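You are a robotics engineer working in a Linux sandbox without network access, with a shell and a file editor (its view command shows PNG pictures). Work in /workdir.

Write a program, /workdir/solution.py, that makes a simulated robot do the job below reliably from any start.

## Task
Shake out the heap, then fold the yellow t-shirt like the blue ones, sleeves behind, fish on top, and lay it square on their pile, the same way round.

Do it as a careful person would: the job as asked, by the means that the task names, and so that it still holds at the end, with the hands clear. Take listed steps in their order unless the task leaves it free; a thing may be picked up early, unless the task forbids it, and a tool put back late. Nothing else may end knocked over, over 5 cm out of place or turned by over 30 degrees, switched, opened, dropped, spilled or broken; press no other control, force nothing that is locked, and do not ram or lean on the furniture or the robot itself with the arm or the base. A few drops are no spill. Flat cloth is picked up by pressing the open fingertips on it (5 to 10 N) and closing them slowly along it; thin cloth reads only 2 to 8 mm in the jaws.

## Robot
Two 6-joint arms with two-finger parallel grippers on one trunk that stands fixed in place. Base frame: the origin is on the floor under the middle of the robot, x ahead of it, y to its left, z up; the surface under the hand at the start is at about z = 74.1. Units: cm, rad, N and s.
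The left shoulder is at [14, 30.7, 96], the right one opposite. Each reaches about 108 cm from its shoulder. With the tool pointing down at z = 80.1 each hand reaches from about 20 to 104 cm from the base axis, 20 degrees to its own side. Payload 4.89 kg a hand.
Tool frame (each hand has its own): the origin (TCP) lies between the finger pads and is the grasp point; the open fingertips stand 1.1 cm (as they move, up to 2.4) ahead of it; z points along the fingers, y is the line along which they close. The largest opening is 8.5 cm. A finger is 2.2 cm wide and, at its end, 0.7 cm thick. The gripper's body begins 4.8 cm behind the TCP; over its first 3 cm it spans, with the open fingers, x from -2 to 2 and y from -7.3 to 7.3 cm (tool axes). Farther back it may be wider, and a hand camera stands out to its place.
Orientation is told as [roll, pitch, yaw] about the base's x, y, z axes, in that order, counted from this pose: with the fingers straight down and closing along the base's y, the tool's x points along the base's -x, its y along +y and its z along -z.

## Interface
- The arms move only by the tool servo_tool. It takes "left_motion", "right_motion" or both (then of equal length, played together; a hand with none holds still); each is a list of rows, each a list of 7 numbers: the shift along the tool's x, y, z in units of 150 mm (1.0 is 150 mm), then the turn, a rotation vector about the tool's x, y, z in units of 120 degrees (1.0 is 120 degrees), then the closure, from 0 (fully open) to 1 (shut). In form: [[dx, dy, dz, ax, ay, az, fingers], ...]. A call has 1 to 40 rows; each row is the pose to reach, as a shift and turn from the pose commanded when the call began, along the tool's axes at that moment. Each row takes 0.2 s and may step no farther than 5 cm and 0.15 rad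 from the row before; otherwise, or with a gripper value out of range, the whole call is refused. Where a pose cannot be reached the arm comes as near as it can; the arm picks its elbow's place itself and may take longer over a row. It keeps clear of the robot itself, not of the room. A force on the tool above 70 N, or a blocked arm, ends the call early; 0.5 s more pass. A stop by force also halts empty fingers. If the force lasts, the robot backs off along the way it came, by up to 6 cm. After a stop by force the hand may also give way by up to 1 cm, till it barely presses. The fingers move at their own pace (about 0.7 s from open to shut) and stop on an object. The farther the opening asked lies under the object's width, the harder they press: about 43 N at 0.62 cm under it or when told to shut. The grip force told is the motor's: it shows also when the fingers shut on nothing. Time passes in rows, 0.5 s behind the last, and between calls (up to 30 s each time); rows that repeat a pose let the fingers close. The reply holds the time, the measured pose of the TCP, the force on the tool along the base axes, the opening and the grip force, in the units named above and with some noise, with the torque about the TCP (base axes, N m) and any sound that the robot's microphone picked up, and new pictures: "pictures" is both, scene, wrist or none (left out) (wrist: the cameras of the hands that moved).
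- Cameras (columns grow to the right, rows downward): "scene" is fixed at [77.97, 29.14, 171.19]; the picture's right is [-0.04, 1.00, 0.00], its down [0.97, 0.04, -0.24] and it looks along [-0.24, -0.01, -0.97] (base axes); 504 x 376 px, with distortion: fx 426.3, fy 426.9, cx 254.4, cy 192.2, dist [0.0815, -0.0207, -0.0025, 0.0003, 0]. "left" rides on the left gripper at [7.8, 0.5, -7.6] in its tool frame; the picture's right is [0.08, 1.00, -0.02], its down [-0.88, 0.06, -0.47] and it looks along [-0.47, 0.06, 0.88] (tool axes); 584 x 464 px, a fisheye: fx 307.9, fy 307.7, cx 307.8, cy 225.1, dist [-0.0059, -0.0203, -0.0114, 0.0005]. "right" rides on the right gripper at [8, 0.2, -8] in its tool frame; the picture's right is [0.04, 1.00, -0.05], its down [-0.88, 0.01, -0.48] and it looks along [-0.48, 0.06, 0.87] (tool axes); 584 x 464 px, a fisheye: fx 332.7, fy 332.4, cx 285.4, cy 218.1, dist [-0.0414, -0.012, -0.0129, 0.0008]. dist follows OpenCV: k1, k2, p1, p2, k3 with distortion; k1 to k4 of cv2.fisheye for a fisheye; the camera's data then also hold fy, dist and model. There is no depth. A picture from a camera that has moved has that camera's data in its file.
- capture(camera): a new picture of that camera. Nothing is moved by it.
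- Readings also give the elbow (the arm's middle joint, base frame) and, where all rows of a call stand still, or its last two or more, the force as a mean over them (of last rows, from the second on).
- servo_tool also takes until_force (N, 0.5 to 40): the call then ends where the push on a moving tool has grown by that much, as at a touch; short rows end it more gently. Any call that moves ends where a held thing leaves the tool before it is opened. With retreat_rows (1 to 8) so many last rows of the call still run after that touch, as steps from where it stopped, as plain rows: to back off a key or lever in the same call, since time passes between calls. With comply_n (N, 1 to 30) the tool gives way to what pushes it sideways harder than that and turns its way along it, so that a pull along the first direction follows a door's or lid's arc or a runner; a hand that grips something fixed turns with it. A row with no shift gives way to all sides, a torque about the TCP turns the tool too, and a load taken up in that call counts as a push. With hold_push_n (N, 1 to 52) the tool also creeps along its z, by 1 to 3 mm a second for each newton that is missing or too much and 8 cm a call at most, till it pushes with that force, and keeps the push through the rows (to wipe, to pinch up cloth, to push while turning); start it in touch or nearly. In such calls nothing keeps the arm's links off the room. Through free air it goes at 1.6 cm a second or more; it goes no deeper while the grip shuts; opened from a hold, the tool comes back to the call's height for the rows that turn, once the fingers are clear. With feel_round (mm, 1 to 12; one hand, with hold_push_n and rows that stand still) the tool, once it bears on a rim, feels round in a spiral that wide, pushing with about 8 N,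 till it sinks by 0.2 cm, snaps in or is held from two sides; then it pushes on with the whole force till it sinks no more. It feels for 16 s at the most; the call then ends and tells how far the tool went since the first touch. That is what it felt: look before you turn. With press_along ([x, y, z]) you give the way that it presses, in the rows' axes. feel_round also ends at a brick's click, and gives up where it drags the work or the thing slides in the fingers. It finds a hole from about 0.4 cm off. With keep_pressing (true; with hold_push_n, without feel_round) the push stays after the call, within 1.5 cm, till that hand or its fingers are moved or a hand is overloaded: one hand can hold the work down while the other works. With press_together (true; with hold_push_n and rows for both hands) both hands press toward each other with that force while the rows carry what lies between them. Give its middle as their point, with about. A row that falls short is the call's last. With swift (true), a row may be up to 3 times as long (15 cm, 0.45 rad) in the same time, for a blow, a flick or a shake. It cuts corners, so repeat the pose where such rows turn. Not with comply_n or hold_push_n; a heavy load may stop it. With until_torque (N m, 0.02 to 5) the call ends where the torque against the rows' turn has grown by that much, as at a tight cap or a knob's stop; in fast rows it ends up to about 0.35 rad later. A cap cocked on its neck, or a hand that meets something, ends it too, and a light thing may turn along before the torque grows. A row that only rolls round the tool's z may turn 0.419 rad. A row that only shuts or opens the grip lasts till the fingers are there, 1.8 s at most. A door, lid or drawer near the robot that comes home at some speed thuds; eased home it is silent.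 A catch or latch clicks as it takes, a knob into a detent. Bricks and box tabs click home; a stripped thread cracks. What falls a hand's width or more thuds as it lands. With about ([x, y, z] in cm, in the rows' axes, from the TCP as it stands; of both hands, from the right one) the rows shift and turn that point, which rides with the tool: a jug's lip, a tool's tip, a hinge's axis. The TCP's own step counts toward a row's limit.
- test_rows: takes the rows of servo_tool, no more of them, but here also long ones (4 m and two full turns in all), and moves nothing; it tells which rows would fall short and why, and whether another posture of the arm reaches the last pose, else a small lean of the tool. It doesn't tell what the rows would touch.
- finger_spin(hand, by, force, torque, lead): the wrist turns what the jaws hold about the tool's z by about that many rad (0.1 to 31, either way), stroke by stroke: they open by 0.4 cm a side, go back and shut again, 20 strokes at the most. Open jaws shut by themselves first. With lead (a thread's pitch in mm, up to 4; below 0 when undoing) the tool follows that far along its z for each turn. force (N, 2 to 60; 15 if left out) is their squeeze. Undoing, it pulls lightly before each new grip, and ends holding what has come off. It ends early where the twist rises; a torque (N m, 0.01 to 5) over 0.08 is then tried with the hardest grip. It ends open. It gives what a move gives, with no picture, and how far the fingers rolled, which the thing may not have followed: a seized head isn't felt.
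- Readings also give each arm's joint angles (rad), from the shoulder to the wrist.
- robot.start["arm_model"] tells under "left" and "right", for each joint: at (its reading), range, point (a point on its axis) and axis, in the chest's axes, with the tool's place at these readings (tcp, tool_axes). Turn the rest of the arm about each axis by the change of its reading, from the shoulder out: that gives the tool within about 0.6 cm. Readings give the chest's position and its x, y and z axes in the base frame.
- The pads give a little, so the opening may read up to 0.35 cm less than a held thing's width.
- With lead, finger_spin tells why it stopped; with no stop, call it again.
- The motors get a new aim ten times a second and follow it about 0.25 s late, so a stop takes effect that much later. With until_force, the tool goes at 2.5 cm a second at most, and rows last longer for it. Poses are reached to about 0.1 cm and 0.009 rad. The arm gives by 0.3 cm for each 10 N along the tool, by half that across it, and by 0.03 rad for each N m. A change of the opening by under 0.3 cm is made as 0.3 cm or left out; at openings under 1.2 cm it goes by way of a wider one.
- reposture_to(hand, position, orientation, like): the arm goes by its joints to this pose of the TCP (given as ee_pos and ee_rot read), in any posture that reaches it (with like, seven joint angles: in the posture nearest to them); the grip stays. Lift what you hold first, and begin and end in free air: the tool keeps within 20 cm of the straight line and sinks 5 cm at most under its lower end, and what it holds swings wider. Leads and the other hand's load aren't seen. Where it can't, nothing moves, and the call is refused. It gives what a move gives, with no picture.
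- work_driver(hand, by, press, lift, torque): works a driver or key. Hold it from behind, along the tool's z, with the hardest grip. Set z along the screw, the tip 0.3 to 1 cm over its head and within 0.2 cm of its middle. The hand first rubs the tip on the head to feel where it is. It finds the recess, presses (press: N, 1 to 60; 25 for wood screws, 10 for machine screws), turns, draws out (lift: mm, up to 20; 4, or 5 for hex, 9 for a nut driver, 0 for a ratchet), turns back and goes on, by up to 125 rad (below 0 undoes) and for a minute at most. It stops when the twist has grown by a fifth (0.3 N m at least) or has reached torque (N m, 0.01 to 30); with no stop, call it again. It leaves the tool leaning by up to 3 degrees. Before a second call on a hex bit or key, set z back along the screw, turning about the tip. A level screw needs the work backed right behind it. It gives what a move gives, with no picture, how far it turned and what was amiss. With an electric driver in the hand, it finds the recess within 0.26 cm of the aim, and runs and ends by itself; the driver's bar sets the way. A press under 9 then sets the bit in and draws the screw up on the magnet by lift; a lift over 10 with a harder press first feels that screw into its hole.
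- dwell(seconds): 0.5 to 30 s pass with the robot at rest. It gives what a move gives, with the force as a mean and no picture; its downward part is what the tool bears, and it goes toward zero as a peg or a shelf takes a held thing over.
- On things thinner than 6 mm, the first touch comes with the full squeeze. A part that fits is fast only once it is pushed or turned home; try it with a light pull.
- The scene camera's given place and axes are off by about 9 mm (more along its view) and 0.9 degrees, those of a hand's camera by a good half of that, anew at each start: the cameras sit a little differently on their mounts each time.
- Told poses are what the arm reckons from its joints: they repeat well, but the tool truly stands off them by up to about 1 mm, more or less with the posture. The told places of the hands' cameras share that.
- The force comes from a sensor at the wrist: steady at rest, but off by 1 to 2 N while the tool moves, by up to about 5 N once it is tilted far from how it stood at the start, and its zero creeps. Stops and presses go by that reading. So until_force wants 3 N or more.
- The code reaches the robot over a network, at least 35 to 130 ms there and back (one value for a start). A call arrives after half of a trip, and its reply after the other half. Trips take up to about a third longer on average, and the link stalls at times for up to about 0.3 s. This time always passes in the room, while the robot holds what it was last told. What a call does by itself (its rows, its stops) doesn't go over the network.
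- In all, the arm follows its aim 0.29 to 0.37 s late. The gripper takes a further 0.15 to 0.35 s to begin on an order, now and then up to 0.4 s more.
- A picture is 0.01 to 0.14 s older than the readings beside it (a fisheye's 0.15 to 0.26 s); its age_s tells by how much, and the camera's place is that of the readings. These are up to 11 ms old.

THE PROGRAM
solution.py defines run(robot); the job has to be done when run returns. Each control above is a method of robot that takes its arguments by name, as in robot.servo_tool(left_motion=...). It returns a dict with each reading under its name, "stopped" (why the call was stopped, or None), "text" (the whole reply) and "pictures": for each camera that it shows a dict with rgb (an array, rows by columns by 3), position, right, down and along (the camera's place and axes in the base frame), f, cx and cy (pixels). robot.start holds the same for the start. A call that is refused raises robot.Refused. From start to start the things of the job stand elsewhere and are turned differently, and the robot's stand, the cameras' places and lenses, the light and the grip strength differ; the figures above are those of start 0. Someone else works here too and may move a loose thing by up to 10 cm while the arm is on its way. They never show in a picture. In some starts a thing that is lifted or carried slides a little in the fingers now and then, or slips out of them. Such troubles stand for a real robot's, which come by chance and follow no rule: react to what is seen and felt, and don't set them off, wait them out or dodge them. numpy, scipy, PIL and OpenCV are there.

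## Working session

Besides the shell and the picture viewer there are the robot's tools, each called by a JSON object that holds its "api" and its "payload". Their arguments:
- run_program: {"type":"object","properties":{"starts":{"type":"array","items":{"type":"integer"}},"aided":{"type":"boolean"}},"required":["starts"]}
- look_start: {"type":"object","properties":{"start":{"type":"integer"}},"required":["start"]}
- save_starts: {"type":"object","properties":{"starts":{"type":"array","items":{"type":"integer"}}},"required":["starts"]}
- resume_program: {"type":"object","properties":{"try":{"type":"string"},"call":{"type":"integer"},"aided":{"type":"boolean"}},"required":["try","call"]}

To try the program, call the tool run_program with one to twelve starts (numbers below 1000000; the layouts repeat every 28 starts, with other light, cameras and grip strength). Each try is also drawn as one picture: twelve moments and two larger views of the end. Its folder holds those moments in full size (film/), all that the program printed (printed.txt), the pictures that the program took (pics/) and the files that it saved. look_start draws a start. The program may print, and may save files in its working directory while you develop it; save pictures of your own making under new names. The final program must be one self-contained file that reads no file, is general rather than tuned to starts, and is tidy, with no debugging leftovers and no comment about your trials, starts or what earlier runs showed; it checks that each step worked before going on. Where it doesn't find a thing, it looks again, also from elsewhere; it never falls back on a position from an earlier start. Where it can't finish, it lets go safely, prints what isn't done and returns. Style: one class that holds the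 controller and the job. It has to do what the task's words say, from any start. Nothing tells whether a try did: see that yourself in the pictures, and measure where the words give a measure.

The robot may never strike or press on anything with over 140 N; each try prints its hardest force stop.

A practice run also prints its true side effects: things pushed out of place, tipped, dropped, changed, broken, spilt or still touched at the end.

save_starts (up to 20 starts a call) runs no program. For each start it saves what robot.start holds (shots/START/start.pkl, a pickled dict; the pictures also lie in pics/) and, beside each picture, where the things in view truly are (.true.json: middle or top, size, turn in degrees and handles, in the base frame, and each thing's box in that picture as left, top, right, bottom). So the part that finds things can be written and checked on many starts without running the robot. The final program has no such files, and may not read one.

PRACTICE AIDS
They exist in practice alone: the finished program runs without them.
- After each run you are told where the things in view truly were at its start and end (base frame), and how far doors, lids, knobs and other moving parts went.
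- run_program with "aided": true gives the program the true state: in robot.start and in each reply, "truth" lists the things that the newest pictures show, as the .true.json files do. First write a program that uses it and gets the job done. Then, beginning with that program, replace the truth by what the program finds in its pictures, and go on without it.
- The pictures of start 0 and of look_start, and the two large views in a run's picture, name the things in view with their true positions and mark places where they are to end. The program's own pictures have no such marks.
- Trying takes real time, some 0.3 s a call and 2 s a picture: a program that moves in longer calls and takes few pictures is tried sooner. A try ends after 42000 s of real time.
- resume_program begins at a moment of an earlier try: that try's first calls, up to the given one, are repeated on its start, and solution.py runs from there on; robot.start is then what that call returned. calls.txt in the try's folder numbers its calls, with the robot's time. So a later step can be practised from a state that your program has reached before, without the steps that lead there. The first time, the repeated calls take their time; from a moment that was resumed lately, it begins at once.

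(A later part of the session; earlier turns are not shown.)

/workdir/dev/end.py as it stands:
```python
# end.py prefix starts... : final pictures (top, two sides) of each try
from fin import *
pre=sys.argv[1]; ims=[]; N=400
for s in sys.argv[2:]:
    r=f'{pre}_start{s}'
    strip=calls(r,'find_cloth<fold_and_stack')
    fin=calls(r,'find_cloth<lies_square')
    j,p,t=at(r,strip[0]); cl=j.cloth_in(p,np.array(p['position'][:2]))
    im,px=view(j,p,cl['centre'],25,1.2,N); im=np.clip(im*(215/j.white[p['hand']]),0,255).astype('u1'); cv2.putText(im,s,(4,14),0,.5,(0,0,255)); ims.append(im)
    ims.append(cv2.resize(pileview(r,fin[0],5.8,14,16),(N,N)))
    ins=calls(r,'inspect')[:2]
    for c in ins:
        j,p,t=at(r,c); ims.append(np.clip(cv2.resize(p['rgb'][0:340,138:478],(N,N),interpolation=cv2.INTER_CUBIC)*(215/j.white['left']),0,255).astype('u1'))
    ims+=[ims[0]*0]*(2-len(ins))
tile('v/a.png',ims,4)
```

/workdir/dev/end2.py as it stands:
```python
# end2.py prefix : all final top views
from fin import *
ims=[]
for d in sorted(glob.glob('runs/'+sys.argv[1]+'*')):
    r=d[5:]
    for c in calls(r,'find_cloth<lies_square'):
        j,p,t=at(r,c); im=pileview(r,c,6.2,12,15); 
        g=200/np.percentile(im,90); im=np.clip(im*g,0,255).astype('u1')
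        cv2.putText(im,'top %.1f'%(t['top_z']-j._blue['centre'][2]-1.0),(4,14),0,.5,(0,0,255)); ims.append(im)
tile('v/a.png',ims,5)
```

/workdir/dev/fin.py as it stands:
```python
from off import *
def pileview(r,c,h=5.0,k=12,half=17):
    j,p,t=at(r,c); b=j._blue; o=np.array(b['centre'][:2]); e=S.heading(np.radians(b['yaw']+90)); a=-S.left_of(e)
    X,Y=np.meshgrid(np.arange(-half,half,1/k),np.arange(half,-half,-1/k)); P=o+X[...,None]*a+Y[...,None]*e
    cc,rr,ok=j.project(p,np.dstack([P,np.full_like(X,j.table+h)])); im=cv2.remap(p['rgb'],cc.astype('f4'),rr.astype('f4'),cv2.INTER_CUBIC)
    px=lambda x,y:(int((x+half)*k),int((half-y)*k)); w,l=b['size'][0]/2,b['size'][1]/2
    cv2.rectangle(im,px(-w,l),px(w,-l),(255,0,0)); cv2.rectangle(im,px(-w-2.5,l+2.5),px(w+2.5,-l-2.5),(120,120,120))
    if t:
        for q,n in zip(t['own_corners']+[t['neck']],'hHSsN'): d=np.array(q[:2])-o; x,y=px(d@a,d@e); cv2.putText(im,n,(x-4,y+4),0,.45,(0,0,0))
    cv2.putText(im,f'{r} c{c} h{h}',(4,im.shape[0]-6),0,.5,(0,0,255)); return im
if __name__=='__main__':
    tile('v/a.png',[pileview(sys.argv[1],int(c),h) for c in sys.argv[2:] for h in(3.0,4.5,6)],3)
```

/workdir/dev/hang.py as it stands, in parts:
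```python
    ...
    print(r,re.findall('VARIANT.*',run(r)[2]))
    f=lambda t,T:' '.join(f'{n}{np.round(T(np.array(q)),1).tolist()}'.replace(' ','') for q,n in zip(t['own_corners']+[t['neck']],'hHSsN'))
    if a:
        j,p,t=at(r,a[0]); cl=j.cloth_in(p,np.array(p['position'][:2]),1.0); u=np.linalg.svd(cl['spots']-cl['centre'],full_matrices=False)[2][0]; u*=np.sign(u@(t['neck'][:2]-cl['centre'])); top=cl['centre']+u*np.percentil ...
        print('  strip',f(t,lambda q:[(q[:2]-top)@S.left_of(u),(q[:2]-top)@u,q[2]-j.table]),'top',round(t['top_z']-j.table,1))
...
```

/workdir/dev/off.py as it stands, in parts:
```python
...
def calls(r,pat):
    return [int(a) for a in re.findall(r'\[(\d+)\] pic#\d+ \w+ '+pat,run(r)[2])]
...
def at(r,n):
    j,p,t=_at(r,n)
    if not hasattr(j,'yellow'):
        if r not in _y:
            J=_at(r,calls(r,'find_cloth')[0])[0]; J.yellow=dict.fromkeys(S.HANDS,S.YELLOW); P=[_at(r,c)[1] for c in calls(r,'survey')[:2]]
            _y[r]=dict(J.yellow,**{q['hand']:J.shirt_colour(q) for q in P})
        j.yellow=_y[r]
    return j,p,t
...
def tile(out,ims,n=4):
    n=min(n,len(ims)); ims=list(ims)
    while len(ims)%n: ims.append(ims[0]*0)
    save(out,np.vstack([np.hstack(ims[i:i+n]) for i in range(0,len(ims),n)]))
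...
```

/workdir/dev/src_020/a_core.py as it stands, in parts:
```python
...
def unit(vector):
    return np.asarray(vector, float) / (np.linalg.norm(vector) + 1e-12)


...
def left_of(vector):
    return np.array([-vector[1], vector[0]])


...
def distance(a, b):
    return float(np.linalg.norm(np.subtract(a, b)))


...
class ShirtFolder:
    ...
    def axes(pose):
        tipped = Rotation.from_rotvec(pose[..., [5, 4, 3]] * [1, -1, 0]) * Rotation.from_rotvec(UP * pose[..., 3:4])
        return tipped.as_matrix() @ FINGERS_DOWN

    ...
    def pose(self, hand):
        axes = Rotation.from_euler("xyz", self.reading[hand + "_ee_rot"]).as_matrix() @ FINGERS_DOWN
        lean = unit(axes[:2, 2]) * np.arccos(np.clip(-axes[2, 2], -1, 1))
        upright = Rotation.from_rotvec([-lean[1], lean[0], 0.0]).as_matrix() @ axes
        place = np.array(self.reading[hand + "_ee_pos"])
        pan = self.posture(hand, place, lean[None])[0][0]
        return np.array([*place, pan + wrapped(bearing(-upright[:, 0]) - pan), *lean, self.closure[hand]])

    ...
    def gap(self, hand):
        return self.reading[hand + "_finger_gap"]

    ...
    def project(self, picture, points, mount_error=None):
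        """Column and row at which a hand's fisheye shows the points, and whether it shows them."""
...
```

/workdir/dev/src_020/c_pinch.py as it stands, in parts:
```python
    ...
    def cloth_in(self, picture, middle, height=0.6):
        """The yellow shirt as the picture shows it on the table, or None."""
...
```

View /workdir/v/a.png

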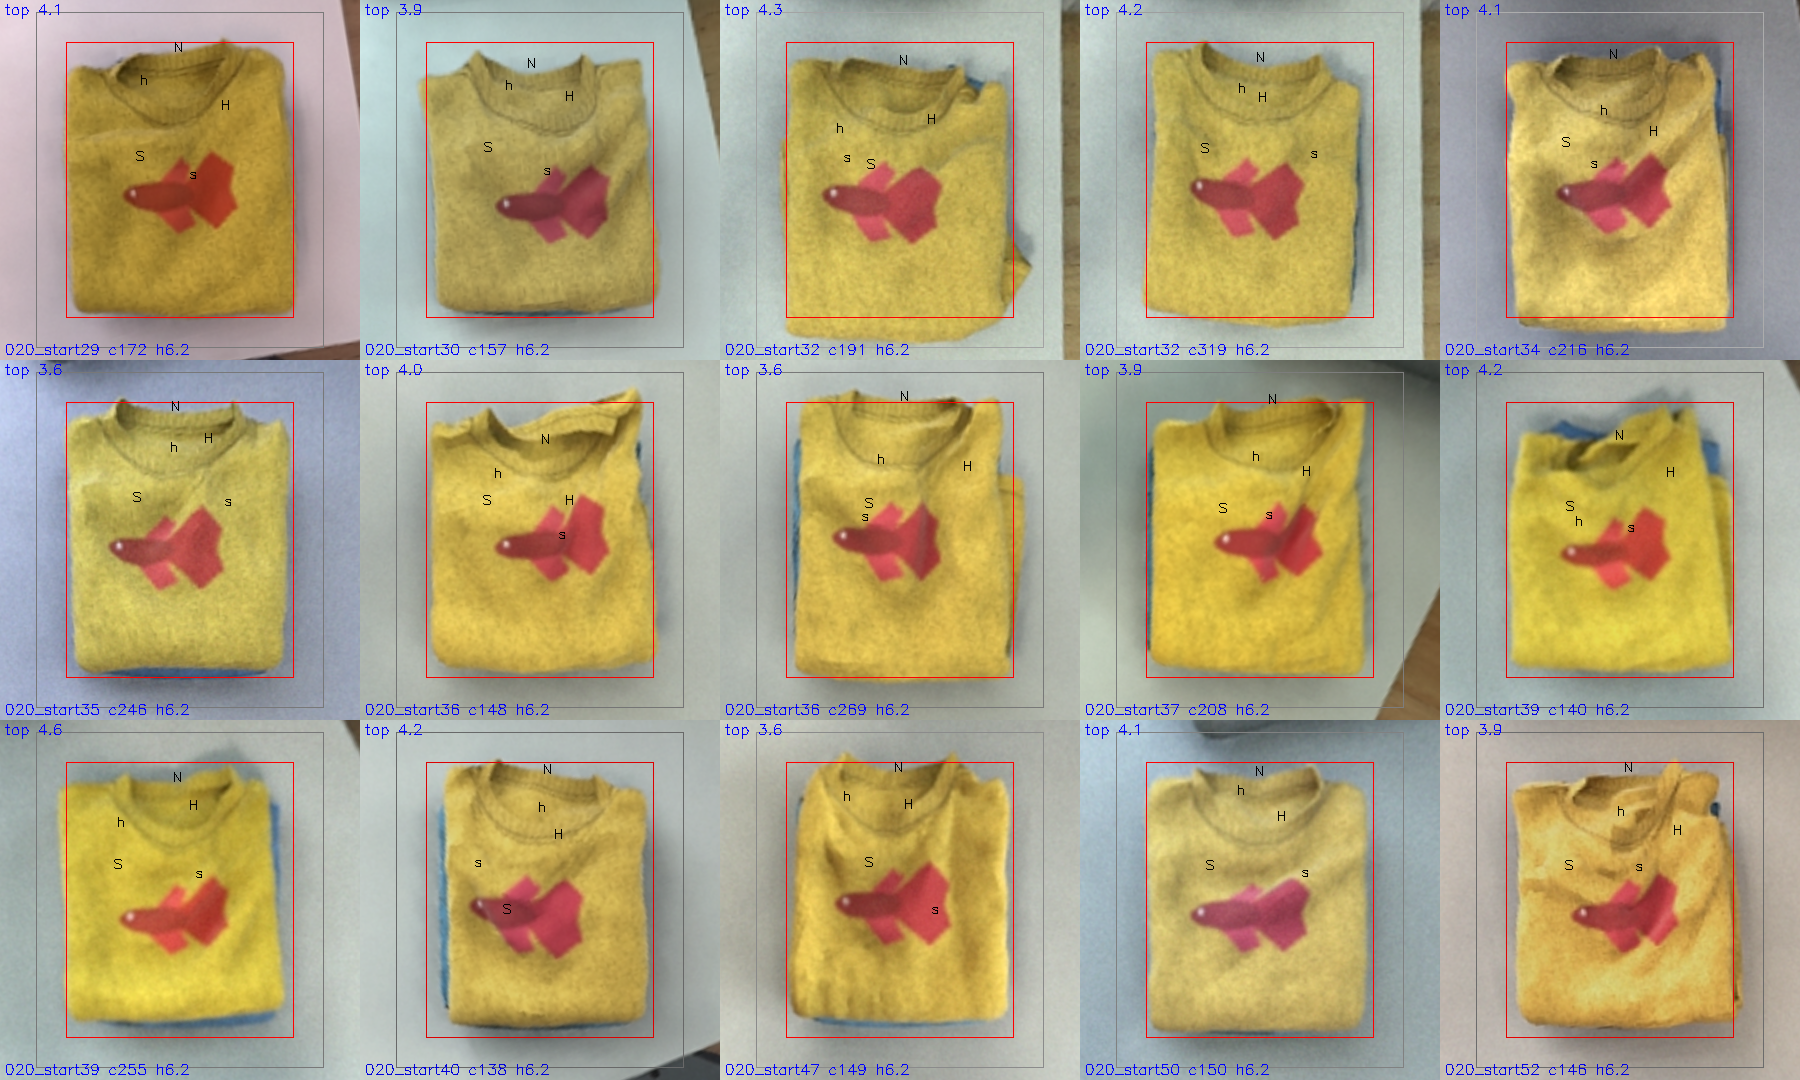

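```bash
cd /workdir; python3 dev/end.py 020 36 37 47 52; cp v/a.png v/b.png; python3 dev/end2.py 015
```

```text
(no output)
```

View /workdir/v/b.png

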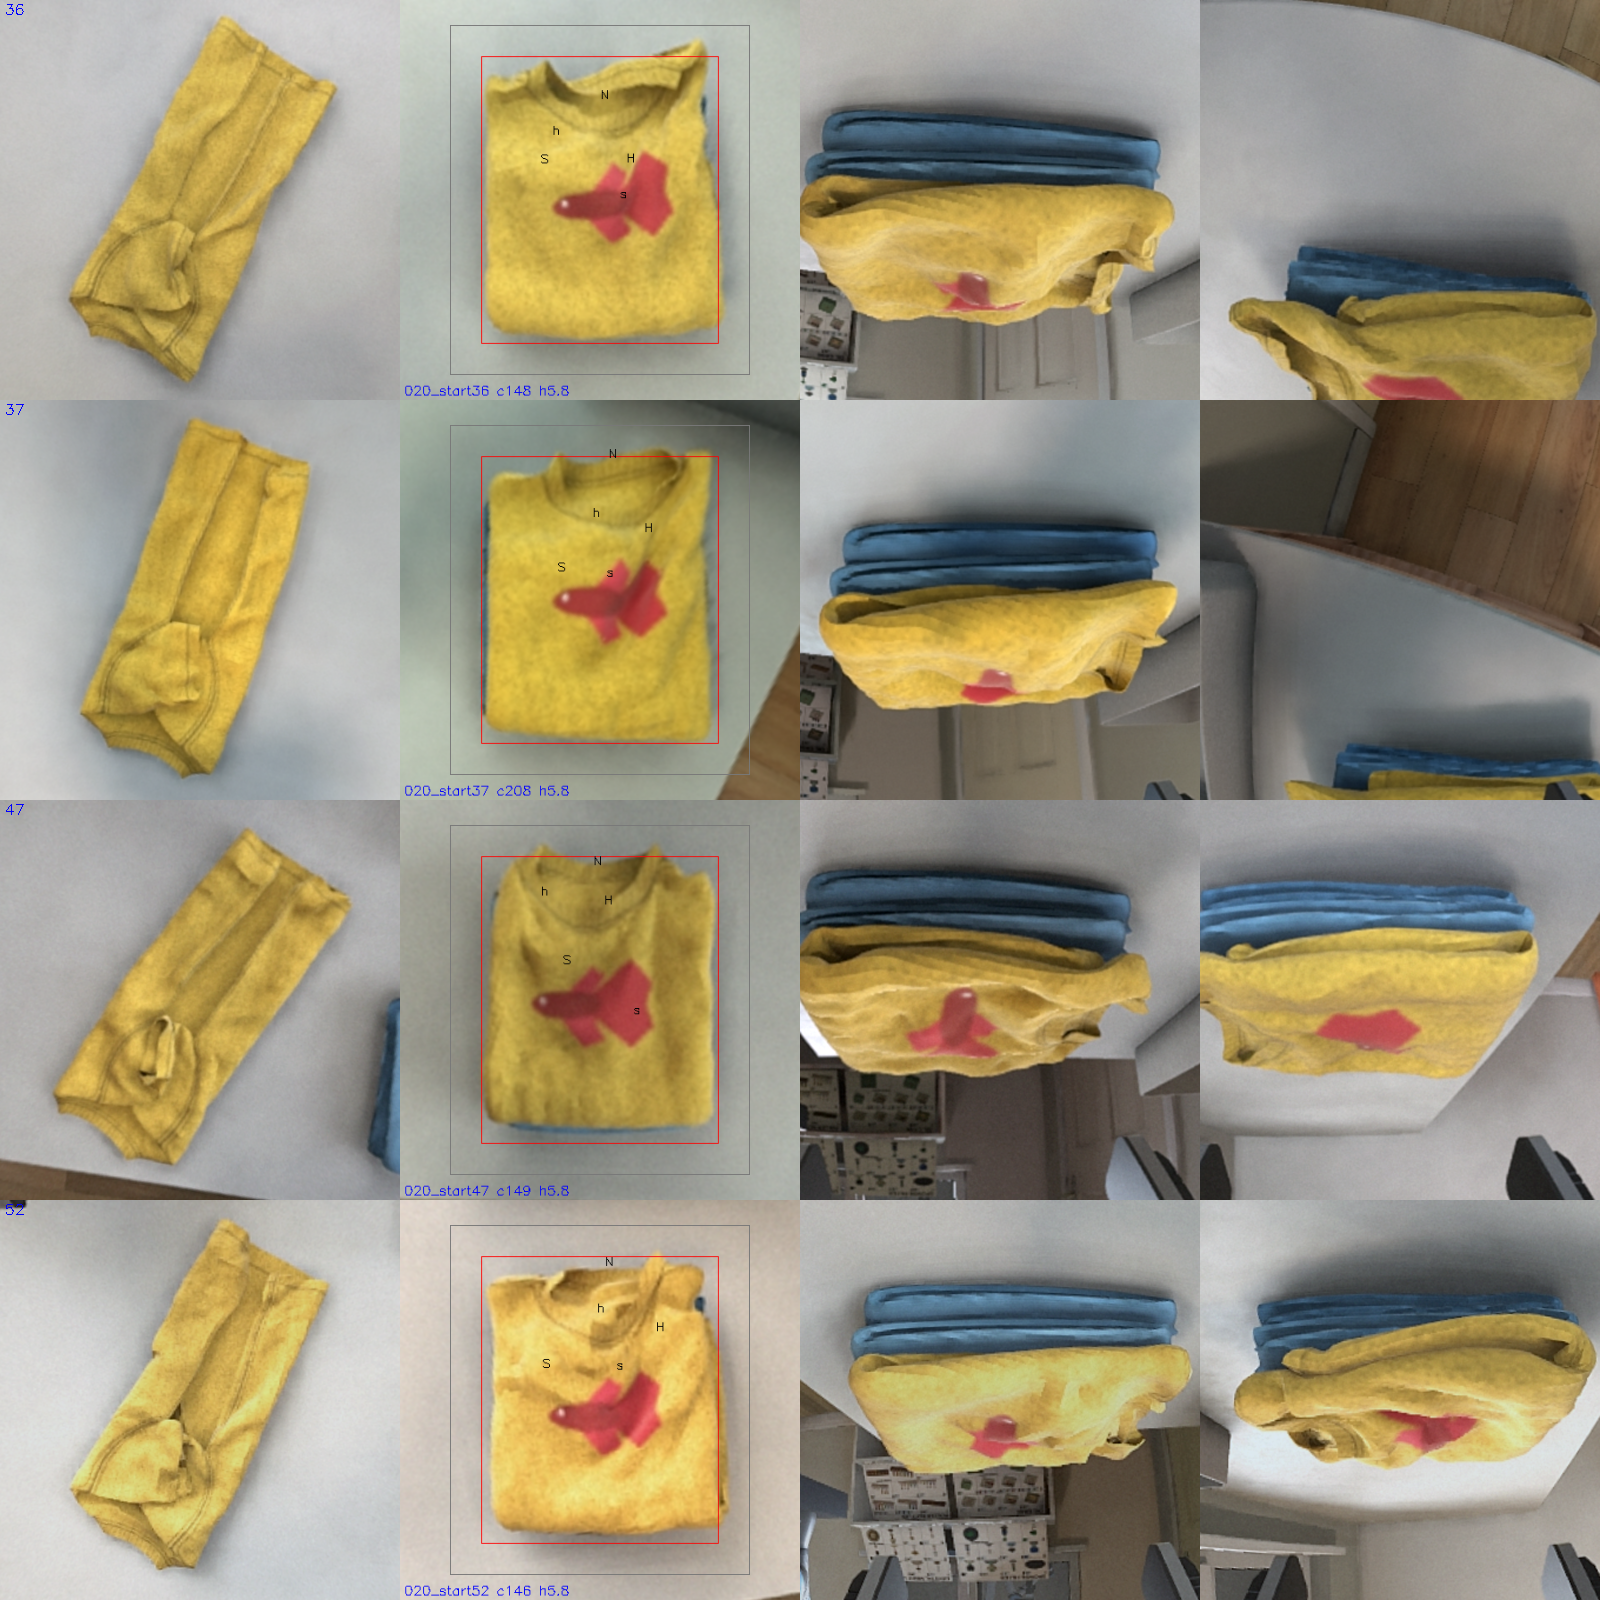

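View /workdir/v/a.png

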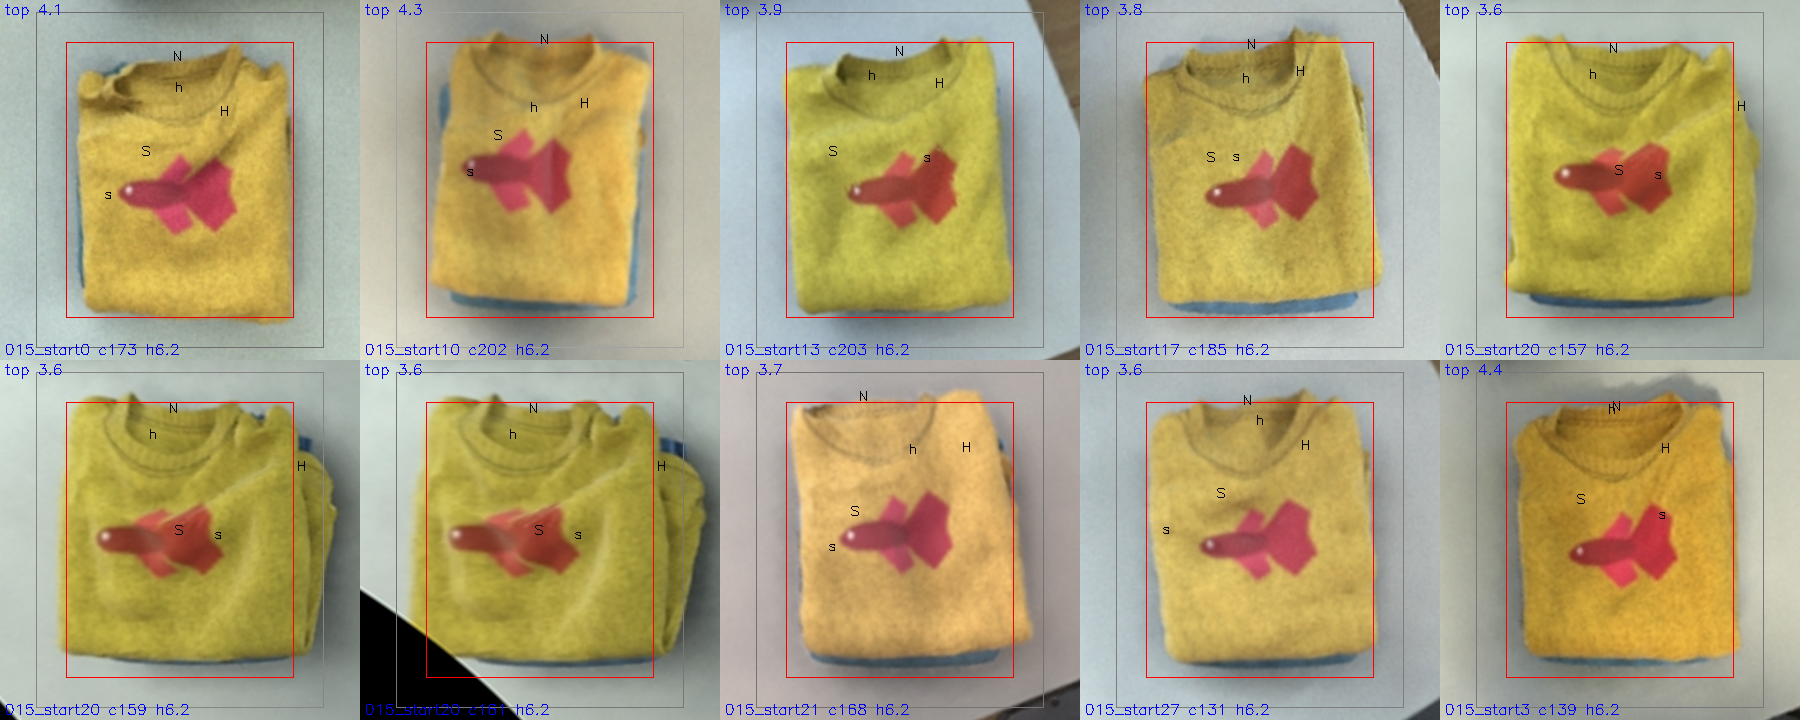

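```bash
cd /workdir; grep -nE "^\[(12[5-9]|1[3-5][0-9])\]|plumb|reach" runs/020_start52/log.txt | cut -c1-210; sed -n 128,146p runs/020_start52/calls.txt; grep -B3 -A3 "would meet" runs/020_start30/log.txt | cut -c1-220; grep -hE "plumb" runs/020*/log.txt | awk '{printf "%.1f/%.2f ", $2,$3}'; echo; grep -hB1 "let_go<drape" runs/020*/log.txt | grep over_pile | cut -c1-170
```

```text
156:[125] find_cloth<fold_sides rows=10 t=285.8 real=3122 | l [71.9, 45.3, 118.2] Fz -0.5 gap 8.51 | r [48.0, -50.0, 106.2] Fz 0.0 gap 8.51 
157:[126] pic#34 left find_cloth<fold_sides ([[88.2, 40.0, 74.9], [84.1, 35.1, 75.6], [60.2, 54.3, 75.3], [56.7, 48.0, 75.7]], [50.5, 54.5, 74.4], 0.49)
159:[127] locate_pile<fold_and_stack rows=12 t=289.0 real=3125 | l [61.5, 5.1, 110.2] Fz -0.5 gap 8.51 | r [48.0, -50.0, 106.2] Fz -0.3 gap 8.51 
160:[128] pic#35 left locate_pile<fold_and_stack ([[88.2, 40.0, 74.9], [84.1, 35.1, 75.6], [60.2, 54.3, 75.3], [56.7, 48.0, 75.7]], [50.5, 54.5, 74.4], 0.49)
162:[129] find_cloth<fold_and_stack rows=12 t=292.1 real=3128 | l [71.8, 45.5, 118.0] Fz -0.7 gap 8.51 | r [48.0, -50.0, 106.3] Fz -0.5 gap 8.51 
163:[130] pic#36 left find_cloth<fold_and_stack ([[88.2, 40.0, 74.9], [84.1, 35.1, 75.6], [60.2, 54.3, 75.3], [56.7, 48.0, 75.7]], [50.5, 54.5, 74.4], 0.49)
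165:[131] pinch<take_shoulders rows=24 t=297.8 real=3132 | l [54.9, 58.9, 84.6] Fz -0.7 gap 6.27 | r [49.0, 48.0, 84.4] Fz 0.0 gap 6.13 
166:[132] pinch<take_shoulders rows=13 t=301.2 real=3196 | l [57.7, 57.7, 78.5] Fz -0.4 gap 0.45 | r [52.0, 46.5, 78.5] Fz 0.1 gap 0.64 
167:[133] drape<fold_and_stack rows=12 t=304.4 real=3279 | l [66.0, 53.6, 119.4] Fz 0.3 gap 0.45 | r [60.0, 42.2, 119.4] Fz -0.6 gap 0.64 
168:[134] over_pile<drape rows=11 t=307.4 real=3348 | l [62.5, 12.1, 118.2] Fz 0.0 gap 0.45 | r [61.6, -0.9, 118.1] Fz -1.0 gap 0.64 
169:[135] pic#37 left drape<fold_and_stack ([[67.3, 3.5, 79.0], [64.9, 0.3, 81.0], [64.4, 9.7, 112.4], [65.9, 2.9, 113.4]], [62.3, 5.8, 115.4], 0.09)
170:[136] pic#38 right drape<fold_and_stack ([[67.5, 3.7, 78.9], [64.9, 0.3, 81.0], [64.4, 9.7, 112.4], [65.9, 2.9, 113.4]], [62.3, 5.8, 115.4], 0.09)
171:reach left 3.0065560203601396 False
172:reach right 9.293897478264324 False
173:plumb 4.4893997480640095 0.7
175:[137] over_pile<drape rows=2 t=308.6 real=3377 | l [62.5, 12.0, 118.8] Fz -0.1 gap 0.45 | r [61.4, -0.9, 117.4] Fz -0.1 gap 0.64 
176:[138] pic#39 left drape<fold_and_stack ([[66.3, 4.7, 79.2], [64.6, 2.1, 80.5], [64.3, 9.8, 112.8], [66.0, 3.1, 113.5]], [62.2, 5.9, 115.5], 0.08)
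177:[139] pic#40 right drape<fold_and_stack ([[66.5, 4.7, 79.2], [64.6, 2.1, 80.5], [64.3, 9.8, 112.8], [66.1, 3.1, 113.5]], [62.2, 5.9, 115.5], 0.08)
178:reach left 5.694008140224614 False
179:reach right 7.55877069083878 False
180:plumb 1.8019476281995344 0.7
182:[140] over_pile<drape rows=2 t=309.8 real=3407 | l [62.4, 12.1, 118.8] Fz -0.2 gap 0.45 | r [61.5, -0.9, 117.4] Fz 0.5 gap 0.64 
183:[141] pic#41 left drape<fold_and_stack ([[66.3, 4.3, 79.3], [64.6, 2.1, 80.5], [64.2, 9.8, 112.8], [66.0, 3.0, 113.6]], [62.2, 5.8, 115.5], 0.08)
184:[142] pic#42 right drape<fold_and_stack ([[66.3, 4.4, 79.3], [64.5, 2.1, 80.5], [64.2, 9.8, 112.8], [66.0, 3.0, 113.6]], [62.2, 5.8, 115.5], 0.08)
185:reach left 5.589302195047278 False
186:reach right 7.573728683006971 False
187:plumb 1.9066535733768708 0.7
189:[143] over_pile<drape rows=16 t=313.9 real=3551 | l [67.9, 11.7, 83.6] Fz -0.3 gap 0.45 | r [65.4, -1.3, 83.6] Fz 1.0 gap 0.64 
190:[144] let_go<drape rows=9 t=316.4 real=3614 | l [74.4, 11.3, 96.4] Fz -0.6 gap 3.05 | r [71.9, -1.8, 96.4] Fz -0.3 gap 3.05 
191:[145] find_cloth<lies_square rows=16 t=320.3 real=3624 | l [63.6, 5.8, 118.3] Fz -0.9 gap 8.48 | r [47.8, -49.9, 106.2] Fz -0.5 gap 8.48 
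192:[146] pic#43 left find_cloth<lies_square ([[68.0, 4.8, 78.5], [66.0, 0.3, 78.5], [64.0, 9.6, 80.8], [63.3, 3.7, 79.8]], [71.6, 3.8, 78.5], 0.27)
195:[147] inspect<lies_square rows=17 t=324.4 real=3628 | l [60.7, 19.7, 91.2] Fz -0.2 gap 8.48 
196:[148] pic#44 left inspect<lies_square ([[68.0, 4.8, 78.5], [66.0, 0.3, 78.5], [64.0, 9.6, 80.8], [63.3, 3.7, 79.8]], [71.6, 3.8, 78.5], 0.27)
197:[149] inspect<lies_square rows=28 t=330.8 real=3633 | l [58.5, -8.1, 91.1] Fz -0.2 gap 8.48 
198:[150] pic#45 left inspect<lies_square ([[68.0, 4.8, 78.5], [66.0, 0.3, 78.5], [64.0, 9.6, 80.8], [63.3, 3.7, 79.8]], [71.6, 3.8, 78.5], 0.27)
199:[151] inspect<lies_square rows=4 t=332.5 real=3635 | l [58.5, -8.1, 106.2] Fz -0.1 gap 8.48 
128 289.0 s capture
129 292.1 s servo_tool
130 292.1 s capture
131 297.8 s servo_tool
132 301.2 s servo_tool
133 304.4 s servo_tool
134 307.4 s servo_tool
135 307.5 s capture
136 307.6 s capture
137 308.6 s servo_tool
138 308.7 s capture
139 308.7 s capture
140 309.8 s servo_tool
141 309.9 s capture
142 309.9 s capture
143 313.9 s servo_tool
144 316.4 s servo_tool
145 320.3 s servo_tool
146 320.3 s capture
[158] inspect<lies_square rows=17 t=360.6 real=4008 | l [66.7, -7.0, 91.1] Fz -1.9 gap 8.47 
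[159] pic#46 left inspect<lies_square ([[70.6, -21.2, 78.3], [67.7, -25.4, 78.7], [66.6, -17.5, 80.8], [62.8, -21.3, 79.6]], [71.5, -23.6, 78.3], 0.26)
[160] inspect<lies_square rows=28 t=366.8 real=4013 | l [56.3, -31.7, 91.1] Fz 0.0 gap 8.47 
    TEXT ['left hand out of reach, approached as far as the arm can: row 26 (row 26: the arm would meet the other arm; short by 1.1 cm and 0.122 rad)']
[161] pic#47 left inspect<lies_square ([[70.6, -21.2, 78.3], [67.7, -25.4, 78.7], [66.6, -17.5, 80.8], [62.8, -21.3, 79.6]], [71.5, -23.6, 78.3], 0.26)
[162] inspect<lies_square rows=4 t=368.7 real=4015 | l [56.3, -31.6, 106.1] Fz 1.2 gap 8.47 
0.5/0.08 -0.1/-0.02 4.0/0.61 0.7/0.70 1.3/0.70 3.4/0.52 2.0/0.70 1.4/0.70 2.1/0.32 0.8/0.44 0.5/0.52 0.6/0.10 -2.3/-0.36 -0.8/-0.48 -1.2/-0.66 0.2/0.02 -1.0/-0.16 -0.7/-0.26 0.0/0.00 0.0/0.00 4.1/0.64 1.5/0.70 1.3/0.70 -0.5/-0.08 1.3/0.20 0.9/0.34 0.6/0.43 4.5/0.70 1.8/0.70 1.9/0.70 
[169] over_pile<drape rows=16 t=367.0 real=4296 | l [65.5, 6.4, 82.4] Fz 0.7 gap 0.36 | r [62.8, -6.6, 82.4] Fz 1.8 gap 0.52 
[154] over_pile<drape rows=16 t=349.6 real=3935 | l [70.5, -16.6, 83.5] Fz -0.4 gap 0.36 | r [65.3, -29.0, 83.4] Fz 0.7 gap 0.76 
[188] over_pile<drape rows=17 t=400.7 real=4528 | l [77.2, 5.4, 84.0] Fz 0.6 gap 0.44 | r [76.0, -8.0, 83.9] Fz -0.4 gap 0.36 
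[316] over_pile<drape rows=17 t=659.7 real=6497 | l [77.2, 5.2, 84.1] Fz 1.5 gap 0.52 | r [75.8, -7.7, 84.0] Fz -0.4 gap 0.32 
[213] over_pile<drape rows=17 t=439.9 real=5354 | l [72.3, 8.4, 84.2] Fz -0.2 gap 0.36 | r [68.0, -4.1, 84.1] Fz 0.1 gap 0.45 
[243] over_pile<drape rows=16 t=524.9 real=6058 | l [80.0, -7.0, 83.7] Fz -0.4 gap 0.6 | r [75.5, -19.4, 83.6] Fz 1.6 gap 0.39 
[145] over_pile<drape rows=17 t=304.4 real=3504 | l [71.0, 5.4, 82.9] Fz 0.9 gap 0.44 | r [75.4, -7.0, 83.0] Fz 1.2 gap 0.51 
[266] over_pile<drape rows=17 t=584.5 real=6167 | l [71.7, 5.6, 83.0] Fz 0.6 gap 0.47 | r [74.8, -7.2, 83.0] Fz 0.8 gap 0.51 
[205] over_pile<drape rows=16 t=432.9 real=5796 | l [72.1, -5.2, 84.4] Fz -0.4 gap 0.43 | r [76.8, -17.4, 84.4] Fz 0.4 gap 0.48 
[137] over_pile<drape rows=16 t=325.5 real=3613 | l [75.5, 10.0, 83.4] Fz 0.2 gap 0.51 | r [70.9, -2.1, 83.5] Fz -0.2 gap 0.65 
[252] over_pile<drape rows=16 t=584.8 real=6191 | l [75.5, 10.2, 83.4] Fz 0.8 gap 0.43 | r [71.1, -2.2, 83.5] Fz 0.4 gap 0.49 
[135] over_pile<drape rows=17 t=301.4 real=3113 | l [68.1, 12.3, 83.1] Fz 0.3 gap 0.48 | r [62.1, 0.6, 83.1] Fz 1.8 gap 0.44 
[146] over_pile<drape rows=17 t=327.4 real=4227 | l [66.6, 14.9, 83.6] Fz 0.5 gap 0.77 | r [65.2, 2.0, 83.6] Fz -1.6 gap 0.45 
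[147] over_pile<drape rows=16 t=310.8 real=3536 | l [73.3, -8.0, 84.2] Fz -0.4 gap 0.53 | r [68.5, -19.9, 84.3] Fz 0.6 gap 0.43 
[143] over_pile<drape rows=16 t=313.9 real=3551 | l [67.9, 11.7, 83.6] Fz -0.3 gap 0.45 | r [65.4, -1.3, 83.6] Fz 1.0 gap 0.64 
```

```bash
cd /workdir; cat > dev/t13.py <<'EOF'
from off import *
rows=[]; ims=[]
for r in sorted(glob.glob('runs/020*'))+sorted(glob.glob('runs/015*')):
    A=calls(r,'find_cloth<fold_and_stack'); Bs=calls(r,'(?:drape|follow_pile)')
    for a in A:
        b=[x for x in Bs if a<x<a+7]
        if not b: continue
        j,p,t=at(r,a); cl=j.cloth_in(p,np.array(p['position'][:2]),1.0)
        J=at(r,a+2)[0]; tips=np.array([J.pose(h)[:3]+2.37*J.axes(J.pose(h))[:,2] for h in S.HANDS])[:,:2]; m=tips.mean(0); ax=S.unit(tips[1]-tips[0]); up=-S.left_of(ax)
        o=(cl['outline']-m)@np.transpose([ax,up])
        top=lambda x0,x1:np.mean([o[np.abs(o[:,0]-x)<.4][:,1].max() for x in np.linspace(x0,x1,6)])
        mid=lambda y:(lambda q:(q.max()+q.min())/2)(o[np.abs(o[:,1]-y)<.5][:,0])
        j2,p2,t2=at(r,b[0]); T=np.array([j2.pose(h)[:3]+2.37*j2.axes(j2.pose(h))[:,2] for h in S.HANDS]).mean(0)
        if not t2: continue
        hem=-(np.array(t2['own_corners'])[:2].mean(0)-T)[:2]@S.left_of(j2.pile['along'])
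        ys=np.arange(-14,1.1,1.); sl=np.polyfit(ys,[mid(y) for y in ys],1)[0]
        f=[hem,top(4.5,6.5)-top(-6.5,-4.5),top(6.5,8)-top(-8,-6.5),top(1,8)-top(-8,-1),sl*10,j2.gap('right')-j2.gap('left'),(np.array(t['neck'][:2])-m)@ax,mid(0)]
        rows.append(f); print(r[5:],np.round(f,1))
        X,Y=np.meshgrid(np.arange(-13,13,1/8),np.arange(8,-40,-1/8)); P=m+X[...,None]*ax+Y[...,None]*up
        cc,rr,ok=j.project(p,np.dstack([P,np.full_like(X,j.table+1.0)])); im=cv2.remap(p['rgb'],cc.astype('f4'),rr.astype('f4'),cv2.INTER_CUBIC)
        for s in(-1,1): cv2.circle(im,(int(104+s*4*S.distance(*tips)),64),3,(255,0,0))
        cv2.putText(im,'%s hem %.1f'%(r[5:].replace('_start',' '),hem),(2,378),0,.45,(0,0,255)); ims.append(im)
print(np.corrcoef(np.transpose(rows))[0].round(2)); print(np.mean(rows,0).round(2),np.std(rows,0).round(2))
tile('v/a.png',[ims[i] for i in np.argsort(np.array(rows)[:,0])],9)
EOF
python3 dev/t13.py
```

```text
020_start29 [ 2.2  0.1  0.5  0.2  0.1  0.2  0.1 -0.1]
020_start30 [ 1.3  0.8  1.   0.8 -0.3  0.4 -0.4  0.1]
020_start32 [ 2.1 -0.2  0.3  0.2 -0.1 -0.1 -0.8 -0. ]
020_start32 [ 2.3 -0.3 -0.2 -0.  -0.2 -0.2 -0.7 -0.2]
020_start34 [ 2.2  0.6  0.9  0.7  0.1  0.1 -0.4  0.2]
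020_start35 [-0.2 -0.5 -0.5 -0.2 -0.5 -0.2  0.2  0. ]
020_start36 [-0.2  0.1  1.5  0.2 -0.   0.   1.1  0.2]
020_start36 [ 1.  -0.8 -1.3 -0.7  0.1  0.1  0.3 -0.1]
020_start37 [ 1.6  0.4  0.5  0.1  0.1  0.   0.9 -0.4]
020_start39 [ 0.7  0.2  0.4  0.4 -0.1  0.2 -0.8 -0.2]
020_start39 [-1.4  1.5  1.4  1.  -0.3  0.1 -0.4  0. ]
020_start40 [ 3.7 -1.2 -1.9 -1.1  0.3 -0.   0.1 -0.5]
020_start47 [-2.8 -0.7 -1.2 -0.2  0.4 -0.3 -0.9  0.3]
020_start50 [ 2.   0.2  0.5  0.6 -0.1 -0.1 -0.5 -0. ]
020_start52 [ 3.4  1.1  0.5  0.5  0.   0.2 -0.2 -0.1]
015_start0 [ 3.3 -0.1 -0.1  0.2 -0.2  0.  -0.3 -0.1]
015_start10 [ 0.2 -0.2 -0.4  0.  -0.  -0.  -0.1  0.3]
015_start13 [ 1.   1.   1.3  0.5 -0.4  0.2  0.9 -0.3]
015_start14 [ 1.  -0.4 -0.5  0.1  0.1 -0.  -1.6  0.3]
015_start17 [ 2.   0.9  1.2  0.8 -0.5  0.1 -0.4 -0.3]
015_start20 [ 4.3 -0.6 -0.9 -0.3  0.2 -0.1 -0.3 -0.6]
015_start21 [ 3.4  1.   0.5  1.1 -1.   0.  -1.8 -0.7]
015_start27 [0.9 0.8 1.1 0.7 0.2 0.1 0.3 0.2]
015_start3 [ 3.   0.9  1.8  0.9  0.   0.3 -0.2  0.5]
[ 1.   -0.01 -0.05 -0.01 -0.09  0.24 -0.12 -0.53]
[ 1.54  0.19  0.26  0.28 -0.09  0.04 -0.24 -0.06] [1.62 0.7  0.95 0.53 0.3  0.15 0.67 0.29]
```

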